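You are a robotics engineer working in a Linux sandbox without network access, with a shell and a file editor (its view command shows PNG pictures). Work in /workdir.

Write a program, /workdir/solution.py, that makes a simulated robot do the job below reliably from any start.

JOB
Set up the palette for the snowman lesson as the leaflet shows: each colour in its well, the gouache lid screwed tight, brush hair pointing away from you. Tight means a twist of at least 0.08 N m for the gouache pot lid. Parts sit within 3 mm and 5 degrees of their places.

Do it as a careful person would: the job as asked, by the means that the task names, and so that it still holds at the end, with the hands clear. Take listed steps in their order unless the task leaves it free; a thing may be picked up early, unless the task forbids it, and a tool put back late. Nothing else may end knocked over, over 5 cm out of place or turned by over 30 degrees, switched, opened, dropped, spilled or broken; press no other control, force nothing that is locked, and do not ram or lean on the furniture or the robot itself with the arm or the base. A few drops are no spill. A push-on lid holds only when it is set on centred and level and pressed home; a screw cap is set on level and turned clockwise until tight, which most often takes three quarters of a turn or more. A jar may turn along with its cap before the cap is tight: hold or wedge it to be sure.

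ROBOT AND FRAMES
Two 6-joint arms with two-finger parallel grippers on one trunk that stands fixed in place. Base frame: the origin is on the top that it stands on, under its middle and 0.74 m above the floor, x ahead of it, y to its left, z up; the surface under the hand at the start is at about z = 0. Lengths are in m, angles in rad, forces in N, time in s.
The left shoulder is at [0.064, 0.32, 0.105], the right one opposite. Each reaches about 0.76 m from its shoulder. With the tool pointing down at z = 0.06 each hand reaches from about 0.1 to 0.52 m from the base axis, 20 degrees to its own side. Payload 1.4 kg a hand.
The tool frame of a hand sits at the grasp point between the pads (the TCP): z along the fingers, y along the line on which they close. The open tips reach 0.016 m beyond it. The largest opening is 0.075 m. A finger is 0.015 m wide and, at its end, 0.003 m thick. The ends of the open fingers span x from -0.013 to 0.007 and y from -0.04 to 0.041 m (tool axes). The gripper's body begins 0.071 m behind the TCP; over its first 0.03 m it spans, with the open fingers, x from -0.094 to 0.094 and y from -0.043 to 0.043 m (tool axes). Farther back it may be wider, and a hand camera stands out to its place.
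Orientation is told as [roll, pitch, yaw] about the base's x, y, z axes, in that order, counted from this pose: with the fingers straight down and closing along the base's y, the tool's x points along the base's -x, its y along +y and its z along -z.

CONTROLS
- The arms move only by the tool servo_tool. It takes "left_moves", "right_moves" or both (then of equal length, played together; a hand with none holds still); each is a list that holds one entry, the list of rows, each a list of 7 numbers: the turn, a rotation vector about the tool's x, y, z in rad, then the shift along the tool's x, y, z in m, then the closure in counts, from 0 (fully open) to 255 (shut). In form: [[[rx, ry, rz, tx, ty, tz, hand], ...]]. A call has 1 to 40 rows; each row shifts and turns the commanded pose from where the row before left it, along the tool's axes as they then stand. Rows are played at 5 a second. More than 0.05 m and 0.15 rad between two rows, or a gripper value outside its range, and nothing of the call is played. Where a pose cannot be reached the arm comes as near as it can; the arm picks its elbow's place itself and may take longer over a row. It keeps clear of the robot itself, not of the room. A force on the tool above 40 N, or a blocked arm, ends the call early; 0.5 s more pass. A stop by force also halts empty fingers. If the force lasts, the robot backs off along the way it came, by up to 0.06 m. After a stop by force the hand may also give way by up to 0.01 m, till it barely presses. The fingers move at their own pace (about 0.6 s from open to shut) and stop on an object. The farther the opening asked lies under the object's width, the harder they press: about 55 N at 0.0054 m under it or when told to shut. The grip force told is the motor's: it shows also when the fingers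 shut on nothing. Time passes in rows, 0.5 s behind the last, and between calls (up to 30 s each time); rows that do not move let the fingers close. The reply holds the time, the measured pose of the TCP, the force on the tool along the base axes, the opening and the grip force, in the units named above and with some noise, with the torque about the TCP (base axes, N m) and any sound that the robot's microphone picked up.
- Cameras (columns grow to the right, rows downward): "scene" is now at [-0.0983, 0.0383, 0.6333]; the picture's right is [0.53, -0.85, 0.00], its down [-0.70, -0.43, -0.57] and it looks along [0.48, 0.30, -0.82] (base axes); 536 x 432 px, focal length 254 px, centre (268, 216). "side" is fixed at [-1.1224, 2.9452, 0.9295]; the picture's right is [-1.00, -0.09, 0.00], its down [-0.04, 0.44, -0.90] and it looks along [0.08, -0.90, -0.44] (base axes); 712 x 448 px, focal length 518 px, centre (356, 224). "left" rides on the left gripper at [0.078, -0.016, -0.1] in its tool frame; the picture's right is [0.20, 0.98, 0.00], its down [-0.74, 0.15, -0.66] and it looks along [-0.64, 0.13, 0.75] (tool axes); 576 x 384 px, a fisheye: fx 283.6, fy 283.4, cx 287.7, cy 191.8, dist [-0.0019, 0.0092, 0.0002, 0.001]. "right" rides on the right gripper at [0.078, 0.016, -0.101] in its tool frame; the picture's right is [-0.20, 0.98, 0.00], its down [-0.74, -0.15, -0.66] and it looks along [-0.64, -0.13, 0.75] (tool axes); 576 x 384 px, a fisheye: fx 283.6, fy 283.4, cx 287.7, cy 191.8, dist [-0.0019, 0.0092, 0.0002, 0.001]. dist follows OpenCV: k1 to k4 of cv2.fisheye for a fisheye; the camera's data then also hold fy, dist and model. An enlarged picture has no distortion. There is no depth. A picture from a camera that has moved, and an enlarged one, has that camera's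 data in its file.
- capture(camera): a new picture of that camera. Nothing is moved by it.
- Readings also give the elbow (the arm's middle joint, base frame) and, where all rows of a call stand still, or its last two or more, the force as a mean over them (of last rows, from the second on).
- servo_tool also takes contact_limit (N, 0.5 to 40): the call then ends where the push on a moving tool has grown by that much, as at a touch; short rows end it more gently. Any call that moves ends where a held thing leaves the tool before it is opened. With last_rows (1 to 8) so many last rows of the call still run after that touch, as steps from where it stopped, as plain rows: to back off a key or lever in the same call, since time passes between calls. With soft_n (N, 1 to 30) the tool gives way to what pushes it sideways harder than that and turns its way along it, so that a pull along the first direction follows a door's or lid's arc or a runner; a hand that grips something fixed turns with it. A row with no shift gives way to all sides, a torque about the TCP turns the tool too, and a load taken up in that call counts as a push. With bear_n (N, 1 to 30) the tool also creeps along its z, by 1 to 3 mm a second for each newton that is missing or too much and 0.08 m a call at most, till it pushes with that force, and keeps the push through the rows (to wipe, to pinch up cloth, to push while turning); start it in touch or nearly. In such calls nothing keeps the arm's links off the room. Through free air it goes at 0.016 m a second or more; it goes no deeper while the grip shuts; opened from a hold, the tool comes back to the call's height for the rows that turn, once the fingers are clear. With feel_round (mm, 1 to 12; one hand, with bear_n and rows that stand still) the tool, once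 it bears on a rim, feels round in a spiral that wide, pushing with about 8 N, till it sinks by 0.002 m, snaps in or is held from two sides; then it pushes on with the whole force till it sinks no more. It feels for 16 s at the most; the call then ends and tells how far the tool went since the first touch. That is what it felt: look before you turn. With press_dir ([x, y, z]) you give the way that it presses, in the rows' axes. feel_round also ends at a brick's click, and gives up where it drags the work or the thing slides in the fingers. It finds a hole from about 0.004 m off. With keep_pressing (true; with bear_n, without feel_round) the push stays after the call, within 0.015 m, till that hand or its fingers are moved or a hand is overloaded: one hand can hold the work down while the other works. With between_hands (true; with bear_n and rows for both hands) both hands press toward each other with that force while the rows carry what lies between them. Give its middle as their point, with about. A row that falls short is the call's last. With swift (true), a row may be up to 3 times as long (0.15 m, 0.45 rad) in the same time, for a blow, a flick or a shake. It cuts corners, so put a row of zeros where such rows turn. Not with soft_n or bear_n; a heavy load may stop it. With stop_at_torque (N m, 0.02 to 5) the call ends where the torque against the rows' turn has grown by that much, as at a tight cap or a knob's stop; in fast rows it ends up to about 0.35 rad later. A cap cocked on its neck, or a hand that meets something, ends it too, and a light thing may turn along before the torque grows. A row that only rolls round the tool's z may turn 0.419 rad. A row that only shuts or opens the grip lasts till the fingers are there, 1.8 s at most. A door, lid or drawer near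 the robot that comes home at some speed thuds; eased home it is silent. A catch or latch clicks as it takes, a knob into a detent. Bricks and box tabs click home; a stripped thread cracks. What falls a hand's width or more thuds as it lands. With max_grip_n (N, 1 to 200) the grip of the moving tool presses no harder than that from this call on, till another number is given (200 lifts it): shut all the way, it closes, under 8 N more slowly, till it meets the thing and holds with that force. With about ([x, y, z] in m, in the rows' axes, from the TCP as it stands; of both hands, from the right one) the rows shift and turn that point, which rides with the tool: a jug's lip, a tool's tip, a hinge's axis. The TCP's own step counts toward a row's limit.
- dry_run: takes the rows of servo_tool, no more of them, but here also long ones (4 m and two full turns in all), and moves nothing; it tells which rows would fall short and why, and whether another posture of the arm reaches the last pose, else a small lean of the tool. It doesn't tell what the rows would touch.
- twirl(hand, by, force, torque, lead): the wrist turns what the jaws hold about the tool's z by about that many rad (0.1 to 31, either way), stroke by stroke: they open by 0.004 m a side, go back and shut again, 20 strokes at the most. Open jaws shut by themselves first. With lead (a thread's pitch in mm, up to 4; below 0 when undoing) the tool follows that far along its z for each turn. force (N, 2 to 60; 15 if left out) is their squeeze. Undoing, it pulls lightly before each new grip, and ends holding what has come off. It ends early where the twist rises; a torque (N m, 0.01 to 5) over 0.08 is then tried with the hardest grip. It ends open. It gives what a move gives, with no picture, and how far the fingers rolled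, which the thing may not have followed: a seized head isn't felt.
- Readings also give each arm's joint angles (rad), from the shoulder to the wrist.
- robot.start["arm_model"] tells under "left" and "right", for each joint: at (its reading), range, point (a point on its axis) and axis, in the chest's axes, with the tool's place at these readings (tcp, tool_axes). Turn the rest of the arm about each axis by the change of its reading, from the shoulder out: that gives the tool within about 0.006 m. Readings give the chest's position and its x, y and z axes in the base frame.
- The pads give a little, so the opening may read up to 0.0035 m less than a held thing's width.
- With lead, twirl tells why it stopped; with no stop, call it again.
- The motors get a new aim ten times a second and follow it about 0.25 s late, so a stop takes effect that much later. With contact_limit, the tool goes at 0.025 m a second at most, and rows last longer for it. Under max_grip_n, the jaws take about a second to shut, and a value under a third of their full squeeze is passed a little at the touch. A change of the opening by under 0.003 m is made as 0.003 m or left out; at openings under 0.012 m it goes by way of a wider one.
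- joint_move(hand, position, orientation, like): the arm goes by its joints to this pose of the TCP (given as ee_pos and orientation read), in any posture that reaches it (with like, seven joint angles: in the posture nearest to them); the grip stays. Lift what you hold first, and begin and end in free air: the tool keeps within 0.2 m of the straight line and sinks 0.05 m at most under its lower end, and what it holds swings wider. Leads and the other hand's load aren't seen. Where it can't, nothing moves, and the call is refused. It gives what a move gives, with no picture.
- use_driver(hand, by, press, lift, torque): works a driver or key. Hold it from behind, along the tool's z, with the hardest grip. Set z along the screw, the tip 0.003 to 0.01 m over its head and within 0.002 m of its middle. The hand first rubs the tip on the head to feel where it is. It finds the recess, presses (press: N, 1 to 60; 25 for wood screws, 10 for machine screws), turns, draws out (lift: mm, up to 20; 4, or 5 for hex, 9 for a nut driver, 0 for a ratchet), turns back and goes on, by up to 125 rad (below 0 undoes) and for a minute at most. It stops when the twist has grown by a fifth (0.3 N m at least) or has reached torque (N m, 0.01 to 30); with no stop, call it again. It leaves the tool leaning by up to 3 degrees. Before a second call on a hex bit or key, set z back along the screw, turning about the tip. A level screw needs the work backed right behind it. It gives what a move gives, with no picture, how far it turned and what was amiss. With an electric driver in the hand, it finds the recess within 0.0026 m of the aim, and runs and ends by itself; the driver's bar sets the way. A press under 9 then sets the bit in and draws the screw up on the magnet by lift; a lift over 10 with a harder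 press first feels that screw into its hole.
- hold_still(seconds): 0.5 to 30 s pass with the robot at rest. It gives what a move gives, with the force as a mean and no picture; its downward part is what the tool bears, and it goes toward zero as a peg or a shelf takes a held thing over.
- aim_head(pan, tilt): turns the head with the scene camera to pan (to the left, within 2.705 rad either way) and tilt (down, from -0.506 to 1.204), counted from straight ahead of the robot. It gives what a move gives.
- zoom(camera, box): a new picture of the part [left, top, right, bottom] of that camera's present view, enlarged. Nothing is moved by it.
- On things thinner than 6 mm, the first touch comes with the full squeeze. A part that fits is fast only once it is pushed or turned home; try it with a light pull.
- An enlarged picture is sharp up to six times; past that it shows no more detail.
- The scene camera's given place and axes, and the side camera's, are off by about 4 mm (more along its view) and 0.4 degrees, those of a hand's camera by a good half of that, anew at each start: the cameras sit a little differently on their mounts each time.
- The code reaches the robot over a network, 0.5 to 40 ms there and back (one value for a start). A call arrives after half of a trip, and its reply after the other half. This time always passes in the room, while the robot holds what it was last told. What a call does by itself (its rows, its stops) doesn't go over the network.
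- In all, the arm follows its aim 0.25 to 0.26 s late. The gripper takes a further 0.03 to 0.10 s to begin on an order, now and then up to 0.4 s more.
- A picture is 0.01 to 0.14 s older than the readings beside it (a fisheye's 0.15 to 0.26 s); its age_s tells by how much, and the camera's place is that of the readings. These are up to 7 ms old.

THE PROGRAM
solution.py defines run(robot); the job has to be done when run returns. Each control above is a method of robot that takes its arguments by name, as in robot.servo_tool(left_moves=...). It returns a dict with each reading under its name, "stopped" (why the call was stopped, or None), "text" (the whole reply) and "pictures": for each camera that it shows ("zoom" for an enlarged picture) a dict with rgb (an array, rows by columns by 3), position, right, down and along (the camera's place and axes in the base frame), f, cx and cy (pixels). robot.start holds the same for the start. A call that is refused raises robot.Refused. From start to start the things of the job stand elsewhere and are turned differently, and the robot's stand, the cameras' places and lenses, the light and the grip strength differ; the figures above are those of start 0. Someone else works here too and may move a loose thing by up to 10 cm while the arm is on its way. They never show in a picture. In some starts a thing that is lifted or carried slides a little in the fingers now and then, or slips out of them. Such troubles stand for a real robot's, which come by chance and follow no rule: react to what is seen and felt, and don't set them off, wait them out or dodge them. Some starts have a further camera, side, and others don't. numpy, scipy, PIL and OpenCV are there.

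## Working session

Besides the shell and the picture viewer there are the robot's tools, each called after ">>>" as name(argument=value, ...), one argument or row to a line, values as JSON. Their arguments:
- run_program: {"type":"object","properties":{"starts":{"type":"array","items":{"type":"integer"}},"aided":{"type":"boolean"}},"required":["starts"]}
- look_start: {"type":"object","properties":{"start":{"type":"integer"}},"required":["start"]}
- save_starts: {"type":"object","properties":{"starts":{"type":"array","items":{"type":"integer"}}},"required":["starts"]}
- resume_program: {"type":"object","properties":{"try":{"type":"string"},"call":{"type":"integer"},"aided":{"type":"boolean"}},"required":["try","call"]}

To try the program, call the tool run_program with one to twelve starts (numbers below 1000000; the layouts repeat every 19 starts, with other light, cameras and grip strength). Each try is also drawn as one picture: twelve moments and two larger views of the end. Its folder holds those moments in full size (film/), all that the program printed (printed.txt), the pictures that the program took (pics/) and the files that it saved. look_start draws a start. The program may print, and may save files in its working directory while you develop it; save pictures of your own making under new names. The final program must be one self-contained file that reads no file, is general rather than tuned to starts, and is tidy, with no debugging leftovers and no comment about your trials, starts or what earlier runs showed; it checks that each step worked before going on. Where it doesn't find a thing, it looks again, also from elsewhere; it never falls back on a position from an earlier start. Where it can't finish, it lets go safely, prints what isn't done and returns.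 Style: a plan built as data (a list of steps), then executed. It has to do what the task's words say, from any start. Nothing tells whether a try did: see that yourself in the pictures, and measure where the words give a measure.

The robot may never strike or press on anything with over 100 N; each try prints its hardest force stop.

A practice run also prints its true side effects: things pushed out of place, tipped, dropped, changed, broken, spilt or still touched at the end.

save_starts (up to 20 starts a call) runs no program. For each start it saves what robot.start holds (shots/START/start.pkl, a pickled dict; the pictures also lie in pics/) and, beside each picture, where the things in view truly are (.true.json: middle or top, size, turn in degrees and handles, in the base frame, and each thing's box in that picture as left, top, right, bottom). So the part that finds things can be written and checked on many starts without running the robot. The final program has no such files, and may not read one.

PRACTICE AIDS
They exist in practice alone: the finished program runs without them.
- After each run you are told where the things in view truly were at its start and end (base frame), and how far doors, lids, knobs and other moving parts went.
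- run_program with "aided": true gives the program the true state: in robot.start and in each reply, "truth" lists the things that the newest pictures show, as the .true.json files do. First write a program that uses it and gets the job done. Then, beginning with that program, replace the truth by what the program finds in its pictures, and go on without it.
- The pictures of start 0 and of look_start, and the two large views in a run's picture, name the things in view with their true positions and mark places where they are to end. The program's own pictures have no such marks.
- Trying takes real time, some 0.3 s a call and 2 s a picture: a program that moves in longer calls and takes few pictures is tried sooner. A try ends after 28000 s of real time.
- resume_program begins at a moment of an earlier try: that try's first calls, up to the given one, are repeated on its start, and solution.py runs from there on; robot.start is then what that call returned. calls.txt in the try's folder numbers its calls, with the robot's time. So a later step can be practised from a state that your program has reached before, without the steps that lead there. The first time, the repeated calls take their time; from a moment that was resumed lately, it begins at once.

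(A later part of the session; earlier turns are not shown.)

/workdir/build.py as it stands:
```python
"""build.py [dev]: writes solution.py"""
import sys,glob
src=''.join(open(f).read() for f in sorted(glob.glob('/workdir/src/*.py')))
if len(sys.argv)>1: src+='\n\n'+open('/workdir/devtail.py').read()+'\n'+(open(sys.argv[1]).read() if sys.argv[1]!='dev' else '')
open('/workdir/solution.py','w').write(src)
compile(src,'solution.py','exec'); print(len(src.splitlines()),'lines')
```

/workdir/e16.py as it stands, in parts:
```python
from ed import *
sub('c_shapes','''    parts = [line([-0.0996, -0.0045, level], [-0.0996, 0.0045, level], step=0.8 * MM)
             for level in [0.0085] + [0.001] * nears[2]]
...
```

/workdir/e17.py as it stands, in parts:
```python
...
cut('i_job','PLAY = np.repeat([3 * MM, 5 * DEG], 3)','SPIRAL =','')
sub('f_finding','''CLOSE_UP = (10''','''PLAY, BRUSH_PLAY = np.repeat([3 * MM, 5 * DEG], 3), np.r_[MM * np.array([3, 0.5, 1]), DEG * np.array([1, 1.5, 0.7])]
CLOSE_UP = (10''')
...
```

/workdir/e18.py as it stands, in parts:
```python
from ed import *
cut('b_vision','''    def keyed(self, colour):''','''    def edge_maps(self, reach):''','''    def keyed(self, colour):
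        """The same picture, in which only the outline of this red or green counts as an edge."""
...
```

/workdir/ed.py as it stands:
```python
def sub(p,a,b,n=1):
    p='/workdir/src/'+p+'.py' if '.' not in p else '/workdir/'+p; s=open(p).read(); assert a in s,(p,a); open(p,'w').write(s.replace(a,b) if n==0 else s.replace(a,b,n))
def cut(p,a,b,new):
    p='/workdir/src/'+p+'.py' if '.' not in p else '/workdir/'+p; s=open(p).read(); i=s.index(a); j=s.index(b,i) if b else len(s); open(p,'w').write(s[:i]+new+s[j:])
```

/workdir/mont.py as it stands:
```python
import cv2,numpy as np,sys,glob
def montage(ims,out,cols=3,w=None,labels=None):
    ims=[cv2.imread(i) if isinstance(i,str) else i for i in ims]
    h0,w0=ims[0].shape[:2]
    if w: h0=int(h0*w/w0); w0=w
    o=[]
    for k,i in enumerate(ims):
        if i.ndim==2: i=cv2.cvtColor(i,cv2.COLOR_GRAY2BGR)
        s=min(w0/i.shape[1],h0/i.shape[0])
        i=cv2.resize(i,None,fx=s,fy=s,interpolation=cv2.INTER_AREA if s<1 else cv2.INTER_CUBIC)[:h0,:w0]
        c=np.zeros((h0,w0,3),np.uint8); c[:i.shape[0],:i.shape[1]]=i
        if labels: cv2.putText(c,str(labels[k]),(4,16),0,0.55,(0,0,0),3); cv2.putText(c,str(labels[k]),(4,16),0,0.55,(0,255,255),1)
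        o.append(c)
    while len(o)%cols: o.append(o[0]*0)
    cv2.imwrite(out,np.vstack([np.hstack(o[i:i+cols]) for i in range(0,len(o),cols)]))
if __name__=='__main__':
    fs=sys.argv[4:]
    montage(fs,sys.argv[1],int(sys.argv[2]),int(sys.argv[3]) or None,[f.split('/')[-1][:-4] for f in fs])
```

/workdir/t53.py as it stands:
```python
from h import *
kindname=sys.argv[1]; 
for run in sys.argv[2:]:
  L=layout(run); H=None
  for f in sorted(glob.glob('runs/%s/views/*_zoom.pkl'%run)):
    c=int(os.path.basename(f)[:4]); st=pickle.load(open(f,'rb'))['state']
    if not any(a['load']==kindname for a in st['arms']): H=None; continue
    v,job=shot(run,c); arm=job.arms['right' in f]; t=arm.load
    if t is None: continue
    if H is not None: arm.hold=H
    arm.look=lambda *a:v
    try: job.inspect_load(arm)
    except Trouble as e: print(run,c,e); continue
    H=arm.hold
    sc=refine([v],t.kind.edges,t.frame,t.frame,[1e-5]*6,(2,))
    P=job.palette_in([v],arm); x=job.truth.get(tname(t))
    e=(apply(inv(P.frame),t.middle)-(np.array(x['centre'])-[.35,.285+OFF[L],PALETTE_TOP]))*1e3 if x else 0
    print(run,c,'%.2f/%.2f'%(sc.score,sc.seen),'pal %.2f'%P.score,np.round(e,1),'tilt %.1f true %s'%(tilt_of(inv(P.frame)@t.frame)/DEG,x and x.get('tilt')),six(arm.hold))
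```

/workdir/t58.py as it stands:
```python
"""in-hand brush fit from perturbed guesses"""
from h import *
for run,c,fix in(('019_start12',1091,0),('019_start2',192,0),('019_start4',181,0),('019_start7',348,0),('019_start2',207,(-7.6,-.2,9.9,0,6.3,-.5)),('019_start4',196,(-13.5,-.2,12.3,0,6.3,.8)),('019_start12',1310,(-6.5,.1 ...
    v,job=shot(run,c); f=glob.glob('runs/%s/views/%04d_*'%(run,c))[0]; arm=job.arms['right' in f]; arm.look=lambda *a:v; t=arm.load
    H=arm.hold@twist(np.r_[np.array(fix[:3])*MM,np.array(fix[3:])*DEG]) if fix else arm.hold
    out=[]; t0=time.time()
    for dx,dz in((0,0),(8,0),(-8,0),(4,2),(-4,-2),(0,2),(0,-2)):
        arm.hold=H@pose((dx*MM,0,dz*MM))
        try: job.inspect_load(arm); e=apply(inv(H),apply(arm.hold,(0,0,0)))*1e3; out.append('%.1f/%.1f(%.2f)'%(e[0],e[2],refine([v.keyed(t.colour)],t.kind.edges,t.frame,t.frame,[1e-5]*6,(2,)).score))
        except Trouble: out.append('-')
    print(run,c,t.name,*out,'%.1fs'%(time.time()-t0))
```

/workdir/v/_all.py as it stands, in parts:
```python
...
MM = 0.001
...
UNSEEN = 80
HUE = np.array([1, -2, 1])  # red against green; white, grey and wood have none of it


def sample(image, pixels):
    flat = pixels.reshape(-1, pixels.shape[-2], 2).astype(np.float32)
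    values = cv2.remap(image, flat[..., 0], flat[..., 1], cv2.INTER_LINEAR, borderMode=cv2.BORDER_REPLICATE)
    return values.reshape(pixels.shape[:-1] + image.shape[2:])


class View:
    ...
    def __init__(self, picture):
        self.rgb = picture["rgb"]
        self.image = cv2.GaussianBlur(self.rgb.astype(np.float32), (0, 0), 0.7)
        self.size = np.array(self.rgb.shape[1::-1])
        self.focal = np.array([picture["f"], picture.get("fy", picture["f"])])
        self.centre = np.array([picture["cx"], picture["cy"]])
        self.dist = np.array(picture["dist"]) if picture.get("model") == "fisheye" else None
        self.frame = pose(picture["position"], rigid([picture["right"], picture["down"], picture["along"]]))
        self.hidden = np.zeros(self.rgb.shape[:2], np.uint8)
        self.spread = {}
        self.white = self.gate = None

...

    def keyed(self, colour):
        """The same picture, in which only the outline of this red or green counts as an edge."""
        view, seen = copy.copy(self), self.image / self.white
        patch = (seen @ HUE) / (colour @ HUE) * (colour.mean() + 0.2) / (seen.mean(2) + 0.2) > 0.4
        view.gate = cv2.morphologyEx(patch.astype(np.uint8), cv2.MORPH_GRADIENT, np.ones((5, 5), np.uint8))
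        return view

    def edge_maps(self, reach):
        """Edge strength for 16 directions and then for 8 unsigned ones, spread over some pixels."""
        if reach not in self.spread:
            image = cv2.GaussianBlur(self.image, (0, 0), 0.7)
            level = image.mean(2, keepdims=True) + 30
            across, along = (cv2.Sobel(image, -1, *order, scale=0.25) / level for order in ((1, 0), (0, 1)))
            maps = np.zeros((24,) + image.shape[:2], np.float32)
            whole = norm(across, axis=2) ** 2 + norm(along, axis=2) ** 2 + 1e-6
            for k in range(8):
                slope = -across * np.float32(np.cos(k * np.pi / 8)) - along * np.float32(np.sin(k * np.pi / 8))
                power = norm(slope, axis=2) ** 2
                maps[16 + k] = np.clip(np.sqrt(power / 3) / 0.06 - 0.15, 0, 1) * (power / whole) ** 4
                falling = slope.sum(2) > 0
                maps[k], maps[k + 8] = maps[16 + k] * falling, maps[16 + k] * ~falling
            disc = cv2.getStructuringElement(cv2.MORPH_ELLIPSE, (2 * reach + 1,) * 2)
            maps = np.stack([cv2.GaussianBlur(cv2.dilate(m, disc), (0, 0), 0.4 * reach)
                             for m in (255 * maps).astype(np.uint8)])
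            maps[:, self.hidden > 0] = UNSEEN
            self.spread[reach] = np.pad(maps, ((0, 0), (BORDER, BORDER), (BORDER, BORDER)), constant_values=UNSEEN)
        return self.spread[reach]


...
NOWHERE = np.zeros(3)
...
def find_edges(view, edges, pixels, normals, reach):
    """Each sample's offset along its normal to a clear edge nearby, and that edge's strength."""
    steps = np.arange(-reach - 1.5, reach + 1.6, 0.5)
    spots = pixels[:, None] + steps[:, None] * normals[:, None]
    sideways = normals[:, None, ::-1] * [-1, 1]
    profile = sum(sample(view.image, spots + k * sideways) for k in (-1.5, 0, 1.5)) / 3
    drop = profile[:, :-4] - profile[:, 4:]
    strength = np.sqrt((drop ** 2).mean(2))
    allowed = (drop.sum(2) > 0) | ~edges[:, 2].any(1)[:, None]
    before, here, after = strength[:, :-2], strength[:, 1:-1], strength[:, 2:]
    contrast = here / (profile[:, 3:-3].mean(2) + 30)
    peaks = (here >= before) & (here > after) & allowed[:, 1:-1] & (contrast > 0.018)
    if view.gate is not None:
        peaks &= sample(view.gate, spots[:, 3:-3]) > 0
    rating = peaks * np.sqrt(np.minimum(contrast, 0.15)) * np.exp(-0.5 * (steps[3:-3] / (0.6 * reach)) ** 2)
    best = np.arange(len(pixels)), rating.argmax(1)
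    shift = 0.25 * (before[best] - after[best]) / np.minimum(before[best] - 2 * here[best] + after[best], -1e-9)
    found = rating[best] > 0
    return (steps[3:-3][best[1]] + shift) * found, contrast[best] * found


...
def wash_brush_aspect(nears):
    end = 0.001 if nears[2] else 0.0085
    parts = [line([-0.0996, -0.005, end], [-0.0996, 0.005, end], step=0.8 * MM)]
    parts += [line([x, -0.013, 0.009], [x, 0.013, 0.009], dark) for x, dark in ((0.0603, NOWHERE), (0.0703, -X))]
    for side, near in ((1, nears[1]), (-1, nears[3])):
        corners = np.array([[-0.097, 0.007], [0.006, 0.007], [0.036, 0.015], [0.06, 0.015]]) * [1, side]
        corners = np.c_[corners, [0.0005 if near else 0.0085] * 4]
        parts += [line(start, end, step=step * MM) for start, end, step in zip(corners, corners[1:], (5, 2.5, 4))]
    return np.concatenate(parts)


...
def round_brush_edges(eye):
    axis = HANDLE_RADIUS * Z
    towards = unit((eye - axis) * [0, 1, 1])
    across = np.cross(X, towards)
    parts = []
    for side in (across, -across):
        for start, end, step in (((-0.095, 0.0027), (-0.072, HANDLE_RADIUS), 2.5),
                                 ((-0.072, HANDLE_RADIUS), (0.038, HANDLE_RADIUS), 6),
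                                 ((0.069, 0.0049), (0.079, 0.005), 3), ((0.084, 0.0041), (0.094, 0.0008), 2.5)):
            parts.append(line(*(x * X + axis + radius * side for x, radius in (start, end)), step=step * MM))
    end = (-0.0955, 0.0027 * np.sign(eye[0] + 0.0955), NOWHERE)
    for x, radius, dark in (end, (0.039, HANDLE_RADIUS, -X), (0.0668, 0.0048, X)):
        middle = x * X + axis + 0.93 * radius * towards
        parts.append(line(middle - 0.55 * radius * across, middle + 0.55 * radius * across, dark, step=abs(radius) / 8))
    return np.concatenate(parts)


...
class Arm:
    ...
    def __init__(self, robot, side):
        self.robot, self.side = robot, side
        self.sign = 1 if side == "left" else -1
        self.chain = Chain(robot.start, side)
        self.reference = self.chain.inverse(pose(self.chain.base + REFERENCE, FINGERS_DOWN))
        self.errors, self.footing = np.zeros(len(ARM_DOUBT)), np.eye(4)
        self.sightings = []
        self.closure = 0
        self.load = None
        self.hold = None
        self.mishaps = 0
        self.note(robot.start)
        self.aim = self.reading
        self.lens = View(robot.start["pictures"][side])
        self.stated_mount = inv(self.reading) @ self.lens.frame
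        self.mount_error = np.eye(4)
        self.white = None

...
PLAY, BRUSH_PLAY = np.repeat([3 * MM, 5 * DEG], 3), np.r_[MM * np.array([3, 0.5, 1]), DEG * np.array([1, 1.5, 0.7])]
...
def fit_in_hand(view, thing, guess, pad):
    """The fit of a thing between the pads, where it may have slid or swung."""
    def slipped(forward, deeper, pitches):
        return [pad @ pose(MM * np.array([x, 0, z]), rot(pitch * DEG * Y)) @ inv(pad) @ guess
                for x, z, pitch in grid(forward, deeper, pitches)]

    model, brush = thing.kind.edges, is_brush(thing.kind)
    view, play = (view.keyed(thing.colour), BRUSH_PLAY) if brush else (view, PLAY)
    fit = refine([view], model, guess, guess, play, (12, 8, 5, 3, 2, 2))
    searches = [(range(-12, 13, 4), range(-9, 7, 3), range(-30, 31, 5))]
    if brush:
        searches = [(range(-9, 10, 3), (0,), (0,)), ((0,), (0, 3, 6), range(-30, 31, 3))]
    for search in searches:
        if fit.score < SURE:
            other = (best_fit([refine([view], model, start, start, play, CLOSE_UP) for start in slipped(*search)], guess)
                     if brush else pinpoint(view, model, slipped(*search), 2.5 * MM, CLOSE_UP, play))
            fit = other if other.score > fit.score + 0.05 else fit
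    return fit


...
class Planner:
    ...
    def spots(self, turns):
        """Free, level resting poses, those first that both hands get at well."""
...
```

```bash
cd /workdir && export OMP_NUM_THREADS=1 && cat > e19.py <<'EOF'
from ed import *
cut('b_vision','''    def keyed(self, colour):''','''    def edge_maps(self, reach):''','')
sub('b_vision','self.white = self.gate = None','self.white = None')
sub('b_vision','''    if view.gate is not None:
        peaks &= sample(view.gate, spots[:, 3:-3]) > 0
''','')
sub('b_vision','''HUE = np.array([1, -2, 1])  # red against green; white, grey and wood have none of it
''','')
sub('c_shapes','[-0.0996, 0.005, end], step=0.8 * MM)]','[-0.0996, 0.005, end], X * nears[2], step=0.8 * MM)]')
sub('c_shapes','''    end = (-0.0955, 0.0027 * np.sign(eye[0] + 0.0955), NOWHERE)
''','''    end = (-0.0955, 0.0027, NOWHERE) if eye[0] > -0.0955 else (-0.0955, -0.0027, X)
''')
sub('f_finding','''    view, play = (view.keyed(thing.colour), BRUSH_PLAY) if brush else (view, PLAY)
''','''    play = BRUSH_PLAY if brush else PLAY
''')
EOF
python e19.py; sed -i 's/v.keyed(t.colour)/v/' t58.py; python t58.py; python t53.py "wash brush" 019_start2 019_start4 019_start7 019_start12 | cut -c1-170;  python t56.py "round brush" 019_start2 019_start4 019_start12 | cut -c1-170; python t56.py "wash brush" 019_start2 019_start4 019_start7 | cut -c1-170
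```

```text
019_start12 1091 wash brush -0.1/0.2(0.88) 0.1/-0.8(0.86) -9.2/0.1(0.79) -0.2/1.3(0.91) 0.1/-0.6(0.86) -0.2/1.8(0.91) 0.2/-1.6(0.83) 0.1s
019_start2 192 wash brush 0.3/-0.3(0.90) 0.7/-1.0(0.90) -0.1/0.5(0.87) -0.1/0.4(0.87) 0.6/-0.9(0.91) 0.1/1.7(0.83) 0.7/-1.8(0.84) 0.2s
019_start4 181 wash brush -0.3/0.0(0.95) -0.3/-0.0(0.95) -0.3/0.1(0.95) -0.4/1.8(0.94) -4.5/-1.8(0.86) -0.4/1.8(0.94) -0.1/-1.8(0.90) 0.2s
019_start7 348 wash brush 2.1/1.9(0.83) 13.4/1.6(0.79) -2.8/4.2(0.52) 1.6/0.2(0.75) 2.0/1.9(0.83) 1.9/1.9(0.82) 1.6/0.2(0.75) 1.1s
019_start2 207 round brush 0.0/0.0(0.95) 0.7/-1.5(0.94) -0.7/1.6(0.92) -0.3/0.3(0.94) 0.2/-0.9(0.95) -0.5/1.8(0.92) 0.5/-1.7(0.94) 0.3s
019_start4 196 round brush -0.5/0.1(0.90) 0.8/-2.4(0.77) -1.7/3.8(0.87) -0.4/0.7(0.91) -0.3/0.7(0.88) -1.0/1.8(0.90) -0.2/-1.6(0.87) 0.7s
019_start12 1310 round brush -0.3/0.1(0.82) 0.3/-1.5(0.75) -0.9/1.7(0.88) -0.5/1.1(0.84) -0.1/-0.2(0.79) -0.8/1.9(0.87) 0.1/-1.7(0.75) 1.2s
019_start2 188 0.92/0.33 pal 0.94 [ 1.1 -0.1 -0.5] tilt 0.8 true 2 (-30.7 -0.2 22.4 | -0.7 -169.5 0.0)
019_start2 192 0.90/0.36 pal 0.92 [ 1.6 -0.9 -1.5] tilt 0.2 true 1 (-30.9 -0.2 22.8 | -0.7 -169.6 -0.2)
019_start4 177 0.94/0.31 pal 0.99 [ 1.1 -0.3 -2.6] tilt 1.0 true 2 (-32.6 0.2 15.2 | 0.3 -179.5 -0.3)
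019_start4 181 0.92/0.31 pal 0.99 [ 1.5  0.  -2.1] tilt 0.2 true 1 (-32.3 0.1 15.1 | -0.0 -179.4 -0.4)
019_start7 344 0.77/0.40 pal 0.83 [ 1.4  0.4 -0.3] tilt 1.2 true 1 (-4.5 -0.0 25.3 | 0.1 -139.6 -0.1)
019_start7 348 0.83/0.40 pal 0.83 [ 1.3 -0.3 -0.4] tilt 1.1 true 1 (-4.9 -0.1 25.0 | 0.1 -139.7 -0.0)
019_start12 1087 0.94/0.33 pal 0.96 [ 1.3 -0.1 -1.1] tilt 1.2 true 2 (-31.3 -0.3 21.9 | -0.4 -169.2 0.3)
019_start12 1091 0.87/0.36 pal 0.94 [ 1.7  0.3 -1.5] tilt 0.5 true 1 (-31.2 -0.2 21.6 | -0.5 -169.0 0.2)
019_start12 1107 0.50/0.34 pal 0.96 [ 3.  -0.1 -8.5] tilt 0.7 true 1 (-21.7 -0.3 21.9 | -1.1 -169.3 0.2)
019_start12 1111 0.57/0.34 pal 0.93 [ 2.6  0.1 -8.5] tilt 0.4 true 2 (-21.6 -0.5 21.7 | -1.4 -168.5 0.4)
019_start12 1128 0.56/0.37 pal 0.96 [  4.1   1.7 -10.7] tilt 0.2 true 1 (-20.3 0.3 21.8 | 0.7 -169.9 -0.1)
019_start12 1132 0.66/0.37 pal 0.91 [  2.9   1.8 -12.2] tilt 4.0 true 3 (-17.8 0.4 23.5 | 0.4 -164.1 -0.2)
019_start12 1134 0.81/0.37 pal 0.95 [  2.9   1.9 -12.3] tilt 3.5 true 3 (-17.8 0.5 23.4 | 0.2 -164.0 -0.3)
019_start12 1165 0.61/0.32 pal 0.96 [13.5  1.  -5.1] tilt 0.3 true 3 (-33.1 -0.0 18.1 | 0.2 179.6 -0.1)
019_start12 1169 0.61/0.31 pal 0.95 [13.6  1.  -5.8] tilt 0.1 true 2 (-33.1 -0.0 18.1 | 0.3 179.6 -0.2)
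019_start12 1217 0.54/0.32 pal 0.95 [ 13.8   0.5 -11. ] tilt 5.6 true 4 (-32.9 0.2 17.7 | 0.4 -179.3 -0.3)
019_start12 1219 0.58/0.31 pal 0.96 [13.   1.6 -9. ] tilt 0.2 true 3 (-32.9 0.1 17.5 | 0.3 -178.7 -0.6)
019_start12 1223 0.59/0.31 pal 0.95 [13.9  1.8 -7.8] tilt 0.7 true 3 (-32.9 0.2 17.4 | 0.1 -178.6 -0.7)
019_start12 1225 0.60/0.31 pal 0.96 [13.8  1.4 -7.9] tilt 0.9 true 4 (-32.6 0.2 17.3 | 0.1 -178.1 -0.8)
019_start12 1227 0.61/0.31 pal 0.96 [14.2  1.8 -8.4] tilt 1.9 true 5 (-32.6 0.2 17.3 | -0.1 -178.1 -0.8)
019_start12 1251 0.91/0.36 pal 0.96 [ 1.1  1.4 -5.7] tilt 0.4 true 3 (-22.6 -0.1 15.7 | 0.3 179.6 -0.2)
019_start12 1255 0.90/0.35 pal 0.96 [-0.1  1.  -5.6] tilt 0.4 true 3 (-22.8 -0.1 15.7 | 0.3 179.6 -0.2)
019_start12 1290 0.70/0.43 pal 0.87 [ 7.3  0.1 -3.2] tilt 0.9 true 3 (-24.9 0.1 33.6 | 0.0 -149.4 0.0)
019_start12 1294 0.73/0.42 pal 0.83 [ 6.4  1.  -3.7] tilt 0.3 true 2 (-24.9 0.1 33.5 | 0.0 -149.3 -0.0)
019_start2 200 exam  0.88/1.00 0.3s (1.4 -551.3 -13.6 | 0.0 -0.3 -0.0)
019_start2 221 NOT False 0.85/1.00 0.2s (-2.7 -0.2 0.1 | -0.0 -0.1 0.1)
019_start2 225 exam  0.92/1.00 0.3s (-3.9 -0.8 0.3 | -0.0 -0.0 -0.1)
019_start2 246 NOT False 0.90/1.00 0.2s (-5.8 -0.3 0.1 | 0.0 -0.0 -0.1)
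019_start2 264 exam  0.86/1.00 0.4s (-8.2 -1.1 1.2 | 0.0 -0.4 -0.1)
019_start2 296 exam  0.60/1.00 0.5s (-149.0 -25.9 -28.3 | 0.2 -0.2 90.6)
019_start2 314 exam  0.67/1.00 0.5s (-149.7 -25.5 -28.1 | 0.3 -0.3 90.9)
019_start2 335 exam  0.68/1.00 0.5s (-148.7 -88.2 -28.5 | 0.2 0.2 -89.4)
019_start2 371 exam  0.60/1.00 0.6s (-150.5 -77.8 -16.3 | -7.2 -7.5 -90.9)
019_start4 189 exam  0.67/1.00 0.5s (3.6 -550.8 -14.0 | -0.0 0.1 0.4)
019_start4 245 exam  0.82/1.00 0.3s (-152.9 -413.6 -27.5 | -0.3 -0.3 -89.8)
019_start12 1303 exam  0.84/1.00 0.3s (2.5 -551.0 -13.1 | -0.0 -0.5 0.0)
019_start12 1335 exam  0.90/0.91 0.4s (-150.2 12.2 -28.2 | 0.1 -0.1 89.8)
019_start12 1353 exam  0.90/0.91 0.4s (-149.9 12.2 -28.3 | 0.1 -0.1 89.7)
019_start12 2213 exam  0.82/1.00 0.4s (-150.6 12.9 -28.2 | 0.1 -0.1 89.9)
019_start12 2231 exam  0.95/1.00 0.2s (-150.2 12.0 -28.4 | 0.0 -0.0 89.8)
019_start2 181 exam  0.86/1.00 0.3s (1.4 -1.4 -0.0 | -0.0 -0.1 -0.1)
019_start2 198 CONF True 0.71/1.00 0.1s (0.4 -0.3 -0.0 | -0.0 -0.0 0.1)
019_start4 170 exam  0.86/1.00 0.2s (0.4 -3.2 1.2 | -0.0 -0.5 -0.4)
019_start4 187 CONF True 0.91/1.00 0.1s (0.7 -0.1 0.1 | -0.0 -0.0 0.3)
019_start7 337 exam  0.85/1.00 0.2s (0.4 -4.0 0.7 | -0.0 -0.5 -0.2)
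019_start7 354 CONF False 0.78/1.00 0.1s (0.7 -0.4 0.0 | 0.0 -0.0 -0.2)
```

```bash
cd /workdir && export OMP_NUM_THREADS=1 && cat t41.py | head -40; (timeout 560 python t41.py > v/t41.txt 2>&1 &) ; timeout 500 python t14.py > v/t14.txt 2>&1; tail -45 v/t14.txt | cut -c1-200
```

```text
# whole survey on saved tiles
from h import *
def one(run):
    G=surveys(run); job=shot(run,G[0][0])[1]; tr=start_truth(job,layout(run)); desk=job.desk; t0=time.time()
    for t in desk.things: t.frame=None
    S=[]; unseen=desk.things; rounds=[]
    for g in G:
        if unseen:
            rounds.append([shot(run,c)[0] for c in g])
            for tl in(LEVEL,TIPPED): S+=job.sweep_for(rounds[-1],tl,unseen); unseen=set(desk.things)-set(claim(desk,S))
    t1=time.time()
    for vs in rounds: S+=job.sweep_for(vs,FALLEN,unseen); unseen=set(desk.things)-set(claim(desk,S))
    o=[]
    for t in desk.things:
        F=t.frame
        if F is None: o.append(t.name[:4]+':MISSING'); continue
        if t.name not in tr: o.append('%s:%s'%(t.name[:4],(middle_of(t.kind,F)*100).round(1))); continue
        d=norm(middle_of(t.kind,F)-middle_of(t.kind,tr[t.name])); a=gap(F if t.kind is DISH else aligned(t.kind,F,tr[t.name]),tr[t.name])[1]/DEG
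        if d>.007 or a>7 or t.doubtful: o.append('%s:%s%.0fmm/%.0fdeg'%(t.name[:4],'hunch '*bool(t.doubtful),d*1e3,a))
    return '%s %d/%d %.0f+%.0fs %s'%(run,len(rounds),len(G),t1-t0,time.time()-t1,' '.join(o))
if __name__=='__main__':
    import multiprocessing as mp
    print('\n'.join(mp.Pool(2).map(one,sys.argv[1:] or RUNS,1)))
0 0 leaf:l0/0 lemo:l30/30>l0/0 oran:l0/0 ochr:l10/10 turq:l20/20 coba:l0/0 viol:l0/0 grey:l10/10 sien:l0/0 red:l0/0 rose:l0/0 blac:l30/30>l0/0 dish:l0/0 pot:l24/40>l0/0 dipp:r20/20>l0/0 teal:l10/10 re
1 0 leaf:l0/0 lemo:l30/30>l0/0 oran:l0/0!1.5 ochr:l10/10 turq:l20/20 coba:l0/0 viol:l0/0 grey:l10/10 sien:l0/0 red:l0/0 rose:l0/0 blac:l37/40*!2.0~>l0/0 dish:l0/0 pot:l0/0 dipp:l20/20 teal:l10/10 redb
2 -0.4 leaf:l20/20 lemo:l10/10 oran:r0/0 ochr:l0/0 turq:l10/10>r0/0 coba:l0/0>r0/0 viol:l0/0>r0/0 grey:l28/40>r0/0 sien:l10/10 red:l0/0 rose:r0/0 blac:l4/20>r0/0 dish:r0/0 pot:l0/0>r0/0 dipp:r10/10 te
3 -0.4 leaf:l20/20 lemo:l10/10 oran:l10/10 ochr:l0/0 turq:l12/20>r0/0 coba:l0/0>r0/0 viol:r30/30>r0/0 grey:l10/10>r0/0 sien:r0/0 red:l10/10 rose:r0/0 blac:l0/0>r0/0 dish:r0/0 pot:r30/0*!2.7 dipp:r0/0 
4 0 leaf:l0/0 lemo:l40/40>l0/0 oran:l0/0 ochr:l0/0 turq:l20/20 coba:l0/0 viol:l0/0 grey:l20/20 sien:l0/0 red:l0/0 rose:l0/0 blac:l20/20 dish:l0/0 pot:l0/0 dipp:l0/0 teal:l10/10 redb:l20/20 11s
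5 -0.5 leaf:r0/0 lemo:l0/0>r0/0 oran:r0/0 ochr:r10/10 turq:l4/20>r0/0 coba:r0/0 viol:r0/0 grey:l10/10>r0/0 sien:r20/20 red:l20/20>r0/0 rose:r0/0 blac:l0/0>r0/0 dish:r0/0 pot:r20/20 dipp:r10/10 teal:r0
6 0 leaf:l0/0 lemo:l0/0 oran:l12/0* ochr:l40/40>l0/0 turq:l20/20 coba:l0/0 viol:l0/0 grey:l20/20 sien:l0/0 red:l30/30>l0/0 rose:l0/0 blac:l20/20 dish:l0/0 pot:l0/0 dipp:l20/20 teal:l10/10 redb:l20/20 
7 -0.1 leaf:l0/0 lemo:l30/30>l0/0 oran:l0/0 ochr:l10/10 turq:l0/0 coba:l0/0 viol:l0/0 grey:l10/10 sien:l0/0 red:l0/0 rose:l11/10*!1.8 blac:l10/10 dish:l10/10 pot:l19/0 dipp:r10/10 teal:l40/40!2.8 redb
8 -0.4 leaf:l20/20 lemo:l22/40>r0/0 oran:r0/0 ochr:l0/0 turq:l8/10*>r0/0 coba:l13/20*!1.7>r0/0 viol:r0/0 grey:l5/20>r0/0 sien:l10/10 red:l0/0 rose:r10/10 blac:l0/0>r0/0 dish:r0/0 pot:r0/0 dipp:r10/10 
9 -0.1 leaf:l0/0 lemo:l20/20 oran:l0/0 ochr:l10/10 turq:l23/40>l0/0 coba:l10/10 viol:l7/10*!1.5 grey:l10/10 sien:l0/0 red:l0/0 rose:l0/0 blac:l0/0 dish:l10/10 pot:l0/0 dipp:r10/10 teal:l40/40!2.8 redb
10 -0.5 leaf:r0/0 lemo:l0/0>r0/0 oran:r0/0 ochr:l23/0 turq:l20/20>r0/0 coba:r20/20 viol:r10/10 grey:l23/40>r0/0 sien:r20/20 red:l10/10>r0/0 rose:r0/0 blac:l0/0>r0/0 dish:r0/0 pot:r0/0 dipp:r0/0 teal:r
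11 -0.4 leaf:l20/20 lemo:l10/10 oran:l0/0 ochr:l30/40>r0/0 turq:l0/0>r0/0 coba:l30/30!1.6>r0/0 viol:l0/0>r0/0 grey:l0/0>r0/0 sien:l10/10 red:l0/0 rose:r0/0 blac:l5/20>r0/0 dish:r0/0 pot:l0/0>r0/0 dipp
12 -0.5 leaf:r20/20 lemo:l21/40>r0/0 oran:r0/0 ochr:r10/10 turq:l20/20>r0/0 coba:r10/10 viol:r20/20 grey:l0/0>r0/0 sien:l0/0>r0/0 red:l10/10>r0/0 rose:r0/0 blac:l0/0>r0/0 dish:r0/0 pot:r0/0 dipp:r0/0 
13 -0.6 leaf:r0/0 lemo:l10/10>r0/0 oran:r0/0 ochr:r10/10 turq:l10/10>r0/0 coba:r0/0 viol:r0/0 grey:l20/20>r0/0 sien:r0/0 red:r0/0 rose:r20/20!2.0 blac:l0/0>r0/0 dish:r0/0 pot:r0/0 dipp:r10/10 teal:r10
14 -0.4 leaf:l20/20 lemo:l4/20*!1.7 oran:r0/0 ochr:l0/0 turq:l10/10>r0/0 coba:r0/0 viol:r0/0 grey:l0/0>r0/0 sien:l10/10 red:l0/0 rose:r0/0 blac:l0/0>r0/0 dish:r0/0 pot:l27/10*!2.6>r0/0 dipp:r0/0 teal:
15 -0.35 leaf:l13/10*!2.2 lemo:l10/10 oran:l0/0 ochr:l0/0 turq:l26/40>r10/10 coba:r10/10 viol:l0/0>r0/0 grey:l0/0>r0/0 sien:l0/0 red:l10/10 rose:l2/0* blac:l20/20 dish:r10/10 pot:l0/0>r0/0 dipp:r0/0 t
16 -0.5 leaf:r0/0 lemo:l3/20>r0/0 oran:r0/0 ochr:l0/0 turq:l22/40>r0/0 coba:r0/0 viol:r16/0 grey:l21/40>r0/0 sien:r20/20 red:r20/20 rose:r21/0 blac:l0/0>r0/0 dish:r0/0 pot:r0/0 dipp:r20/20 teal:r0/0 r
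17 -0.4 leaf:l20/20 lemo:l10/10 oran:r0/0 ochr:l0/0 turq:l0/0>r0/0 coba:l0/0>r0/0 viol:r0/0 grey:l0/0>r0/0 sien:l10/10 red:l0/0 rose:l20/20 blac:l0/0>r0/0 dish:r0/0 pot:r10/10 dipp:r0/0 teal:r10/10 re
18 -0.5 leaf:r0/0 lemo:r20/20 oran:r0/0 ochr:l0/0 turq:l0/0>r0/0 coba:r0/0 viol:r0/0 grey:l0/0>r0/0 sien:r10/10 red:l10/30>r0/0 rose:r0/0 blac:l10/10>r0/0 dish:r0/0 pot:r0/0 dipp:r0/0 teal:r0/0 redb:r
```

```bash
cd /workdir && export OMP_NUM_THREADS=1; cut -c195-260 v/t14.txt | tr '\n' ';'; sleep 45; cat v/t41.txt | cut -c1-220; for n in "rose pan" "mixing dish" "gouache pot"; do python t53.py "$n" 018_start0 018_start4 019_start2 019_start4 2>&1 | cut -c1-110 | head -8; done
```

```text
/10 redb:l20/20 21s;0 redb:l20/20 15s;/10 teal:r10/10 redb:r0/0 16s;:r0/0 teal:r10/10 redb:r0/0 20s;;eal:r0/0 redb:r0/0 14s;20/20 11s;8 redb:r0/0>l0/0 15s;10/10 teal:r10/10 redb:r0/0 22s;8 redb:r0/0>l0/0 16s;teal:r0/0 redb:r0/0 14s;0 dipp:r0/0 teal:r10/10 redb:r0/0 24s;:r0/0 teal:r0/0 redb:r0/0 15s;al:r10/10 redb:r20/20 20s; teal:r10/10 redb:r0/0 25s;r0/0 teal:r20/20 redb:r10/10 23s;r0/0 redb:r0/0 10s;/10 redb:r0/0 15s;redb:r0/0 14s;Traceback (most recent call last):
  File "/workdir/t41.py", line 2, in <module>
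    from h import *
  File "/workdir/h.py", line 2, in <module>
    from dev import *
  File "/workdir/dev.py", line 8, in <module>
    np.set_printoptions(suppress=True,linewidth=200)
    ^^
NameError: name 'np' is not defined
018_start4 609 0.87/0.66 pal 0.87 [-0.9 -1.2 -1. ] tilt 1.2 true 1 (-0.7 0.2 29.0 | 127.4 126.5 -1.6)
018_start4 613 0.87/0.68 pal 0.83 [-1.2 -0.1 -1.4] tilt 0.8 true 0 (-0.4 -0.0 29.4 | -127.0 -127.3 1.0)
018_start0 1083 0.78/0.84 pal 0.99 [-0.7  0.6  5.1] tilt 0.8 true 1 (0.7 0.3 26.8 | 0.5 179.7 -1.2)
018_start0 1116 0.67/0.84 pal 0.92 [-0.  -0.5  1.8] tilt 1.2 true 2 (-0.7 0.4 25.6 | -0.8 -179.6 1.2)
018_start0 1167 0.72/0.84 pal 0.91 [ 0.2 -0.3  0.2] tilt 0.7 true 0 (-0.3 -0.1 26.8 | 0.4 179.9 -0.4)
018_start0 1171 0.66/0.83 pal 0.90 [ 0.4 -0.3  0.1] tilt 1.1 true 1 (-0.0 0.1 26.5 | 0.5 179.9 -0.8)
018_start0 1173 0.69/0.81 pal 0.93 [ 0.1 -0.3  0.5] tilt 1.6 true 1 (-0.1 -0.3 26.5 | 0.4 179.9 -1.0)
018_start4 649 0.68/0.85 pal 0.93 [-1.2 -0.2  0.1] tilt 2.2 true 1 (0.1 0.6 26.4 | -0.2 179.1 -2.2)
018_start4 653 0.68/0.82 pal 0.89 [-1.5  0.3 -0.4] tilt 1.2 true 1 (0.1 0.2 26.2 | 0.5 179.8 -1.7)
019_start2 33 0.66/0.88 pal 0.94 [ 0.4 -0.2  0.5] tilt 2.1 true 1 (0.2 -0.5 28.8 | -0.2 179.9 -3.0)
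018_start0 1205 0.57/0.72 pal 0.00 [ 1.1 -4.4  3.8] tilt 1.0 true 3 (18.4 0.6 22.0 | 98.0 -96.5 -46.3)
018_start0 1220 0.82/0.77 pal 0.93 [ 0.5  0.1 -0.6] tilt 1.0 true 1 (-0.1 -0.0 31.6 | -0.1 -179.3 -0.3)
018_start0 1224 0.85/0.77 pal 0.91 [ 0.1  0.4 -0.3] tilt 0.4 true 0 (-0.2 -0.1 31.8 | -0.5 -179.5 -0.2)
018_start4 669 0.69/0.78 pal 0.91 [-0.3  1.1 -2.8] tilt 1.4 true 0 (1.9 1.2 33.2 | -0.2 -178.7 1.1)
018_start4 673 0.88/0.77 pal 0.93 [-1.5  0.4  0.4] tilt 0.7 true 1 (2.8 0.3 30.3 | -0.9 -179.6 0.6)
019_start2 63 0.88/0.77 pal 0.00 [ 0.6 -1.7  3.6] tilt 0.5 true 0 (0.6 0.4 31.7 | 127.7 126.6 0.1)
019_start2 79 0.75/0.77 pal 0.58 [-0.1 -2.9  0.7] tilt 0.4 true 0 (0.8 -1.3 32.3 | -179.9 0.0 0.3)
019_start2 83 0.76/0.80 pal 0.91 [-0.1 -0.6  0.1] tilt 0.2 true 0 (0.6 -1.3 32.2 | 179.9 -0.2 0.0)
```

```bash
cd /workdir && export OMP_NUM_THREADS=1; head -8 dev.py; timeout 560 python t41.py 2>&1 | cut -c1-220; python build.py dev
```

```text
import sys,glob,pickle,importlib
def source(upto='z'):
    return ''.join(open(f).read() for f in sorted(glob.glob('/workdir/src/*.py')) if f.split('/')[-1][0]<=upto)
open('/workdir/v/_all.py','w').write(source())
sys.path.insert(0,'/workdir/v')
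from _all import *
from mont import montage
np.set_printoptions(suppress=True,linewidth=200)
018_start0 3/3 87+28s goua:hunch 1mm/9deg dipp:8mm/1deg lid:[ 7.4 63.   1. ]
018_start1 2/2 46+0s blac:11mm/3deg lid:[14.1 48.   0.7]
018_start2 1/1 44+0s lemo:11mm/2deg grey:13mm/3deg blac:9mm/3deg lid:[36.4 16.4  1.9]
018_start4 3/3 71+41s lemo:hunch 3mm/5deg coba:4mm/7deg lid:[21.  36.8  1.8]
018_start5 1/3 40+0s grey:8mm/3deg red :9mm/4deg lid:[19.  16.8  1.7]
018_start13 1/1 36+0s lid:[ 4.9 -7.6  0.8]
013_start3 1/1 47+0s lemo:9mm/2deg lid:[20.9 -8.   2. ]
013_start12 1/3 40+0s mixi:8mm/1deg lid:[15.9 -5.3  1.1]
2243 lines
```

```bash
cd /workdir && free -g | head -2; df -h /workdir | tail -1; du -sh runs
```

```text
               total        used        free      shared  buff/cache   available
Mem:               3           0           3           0           0           3
/dev/vda        252G  4.7G   77G   6% /
2.8G	runs
```

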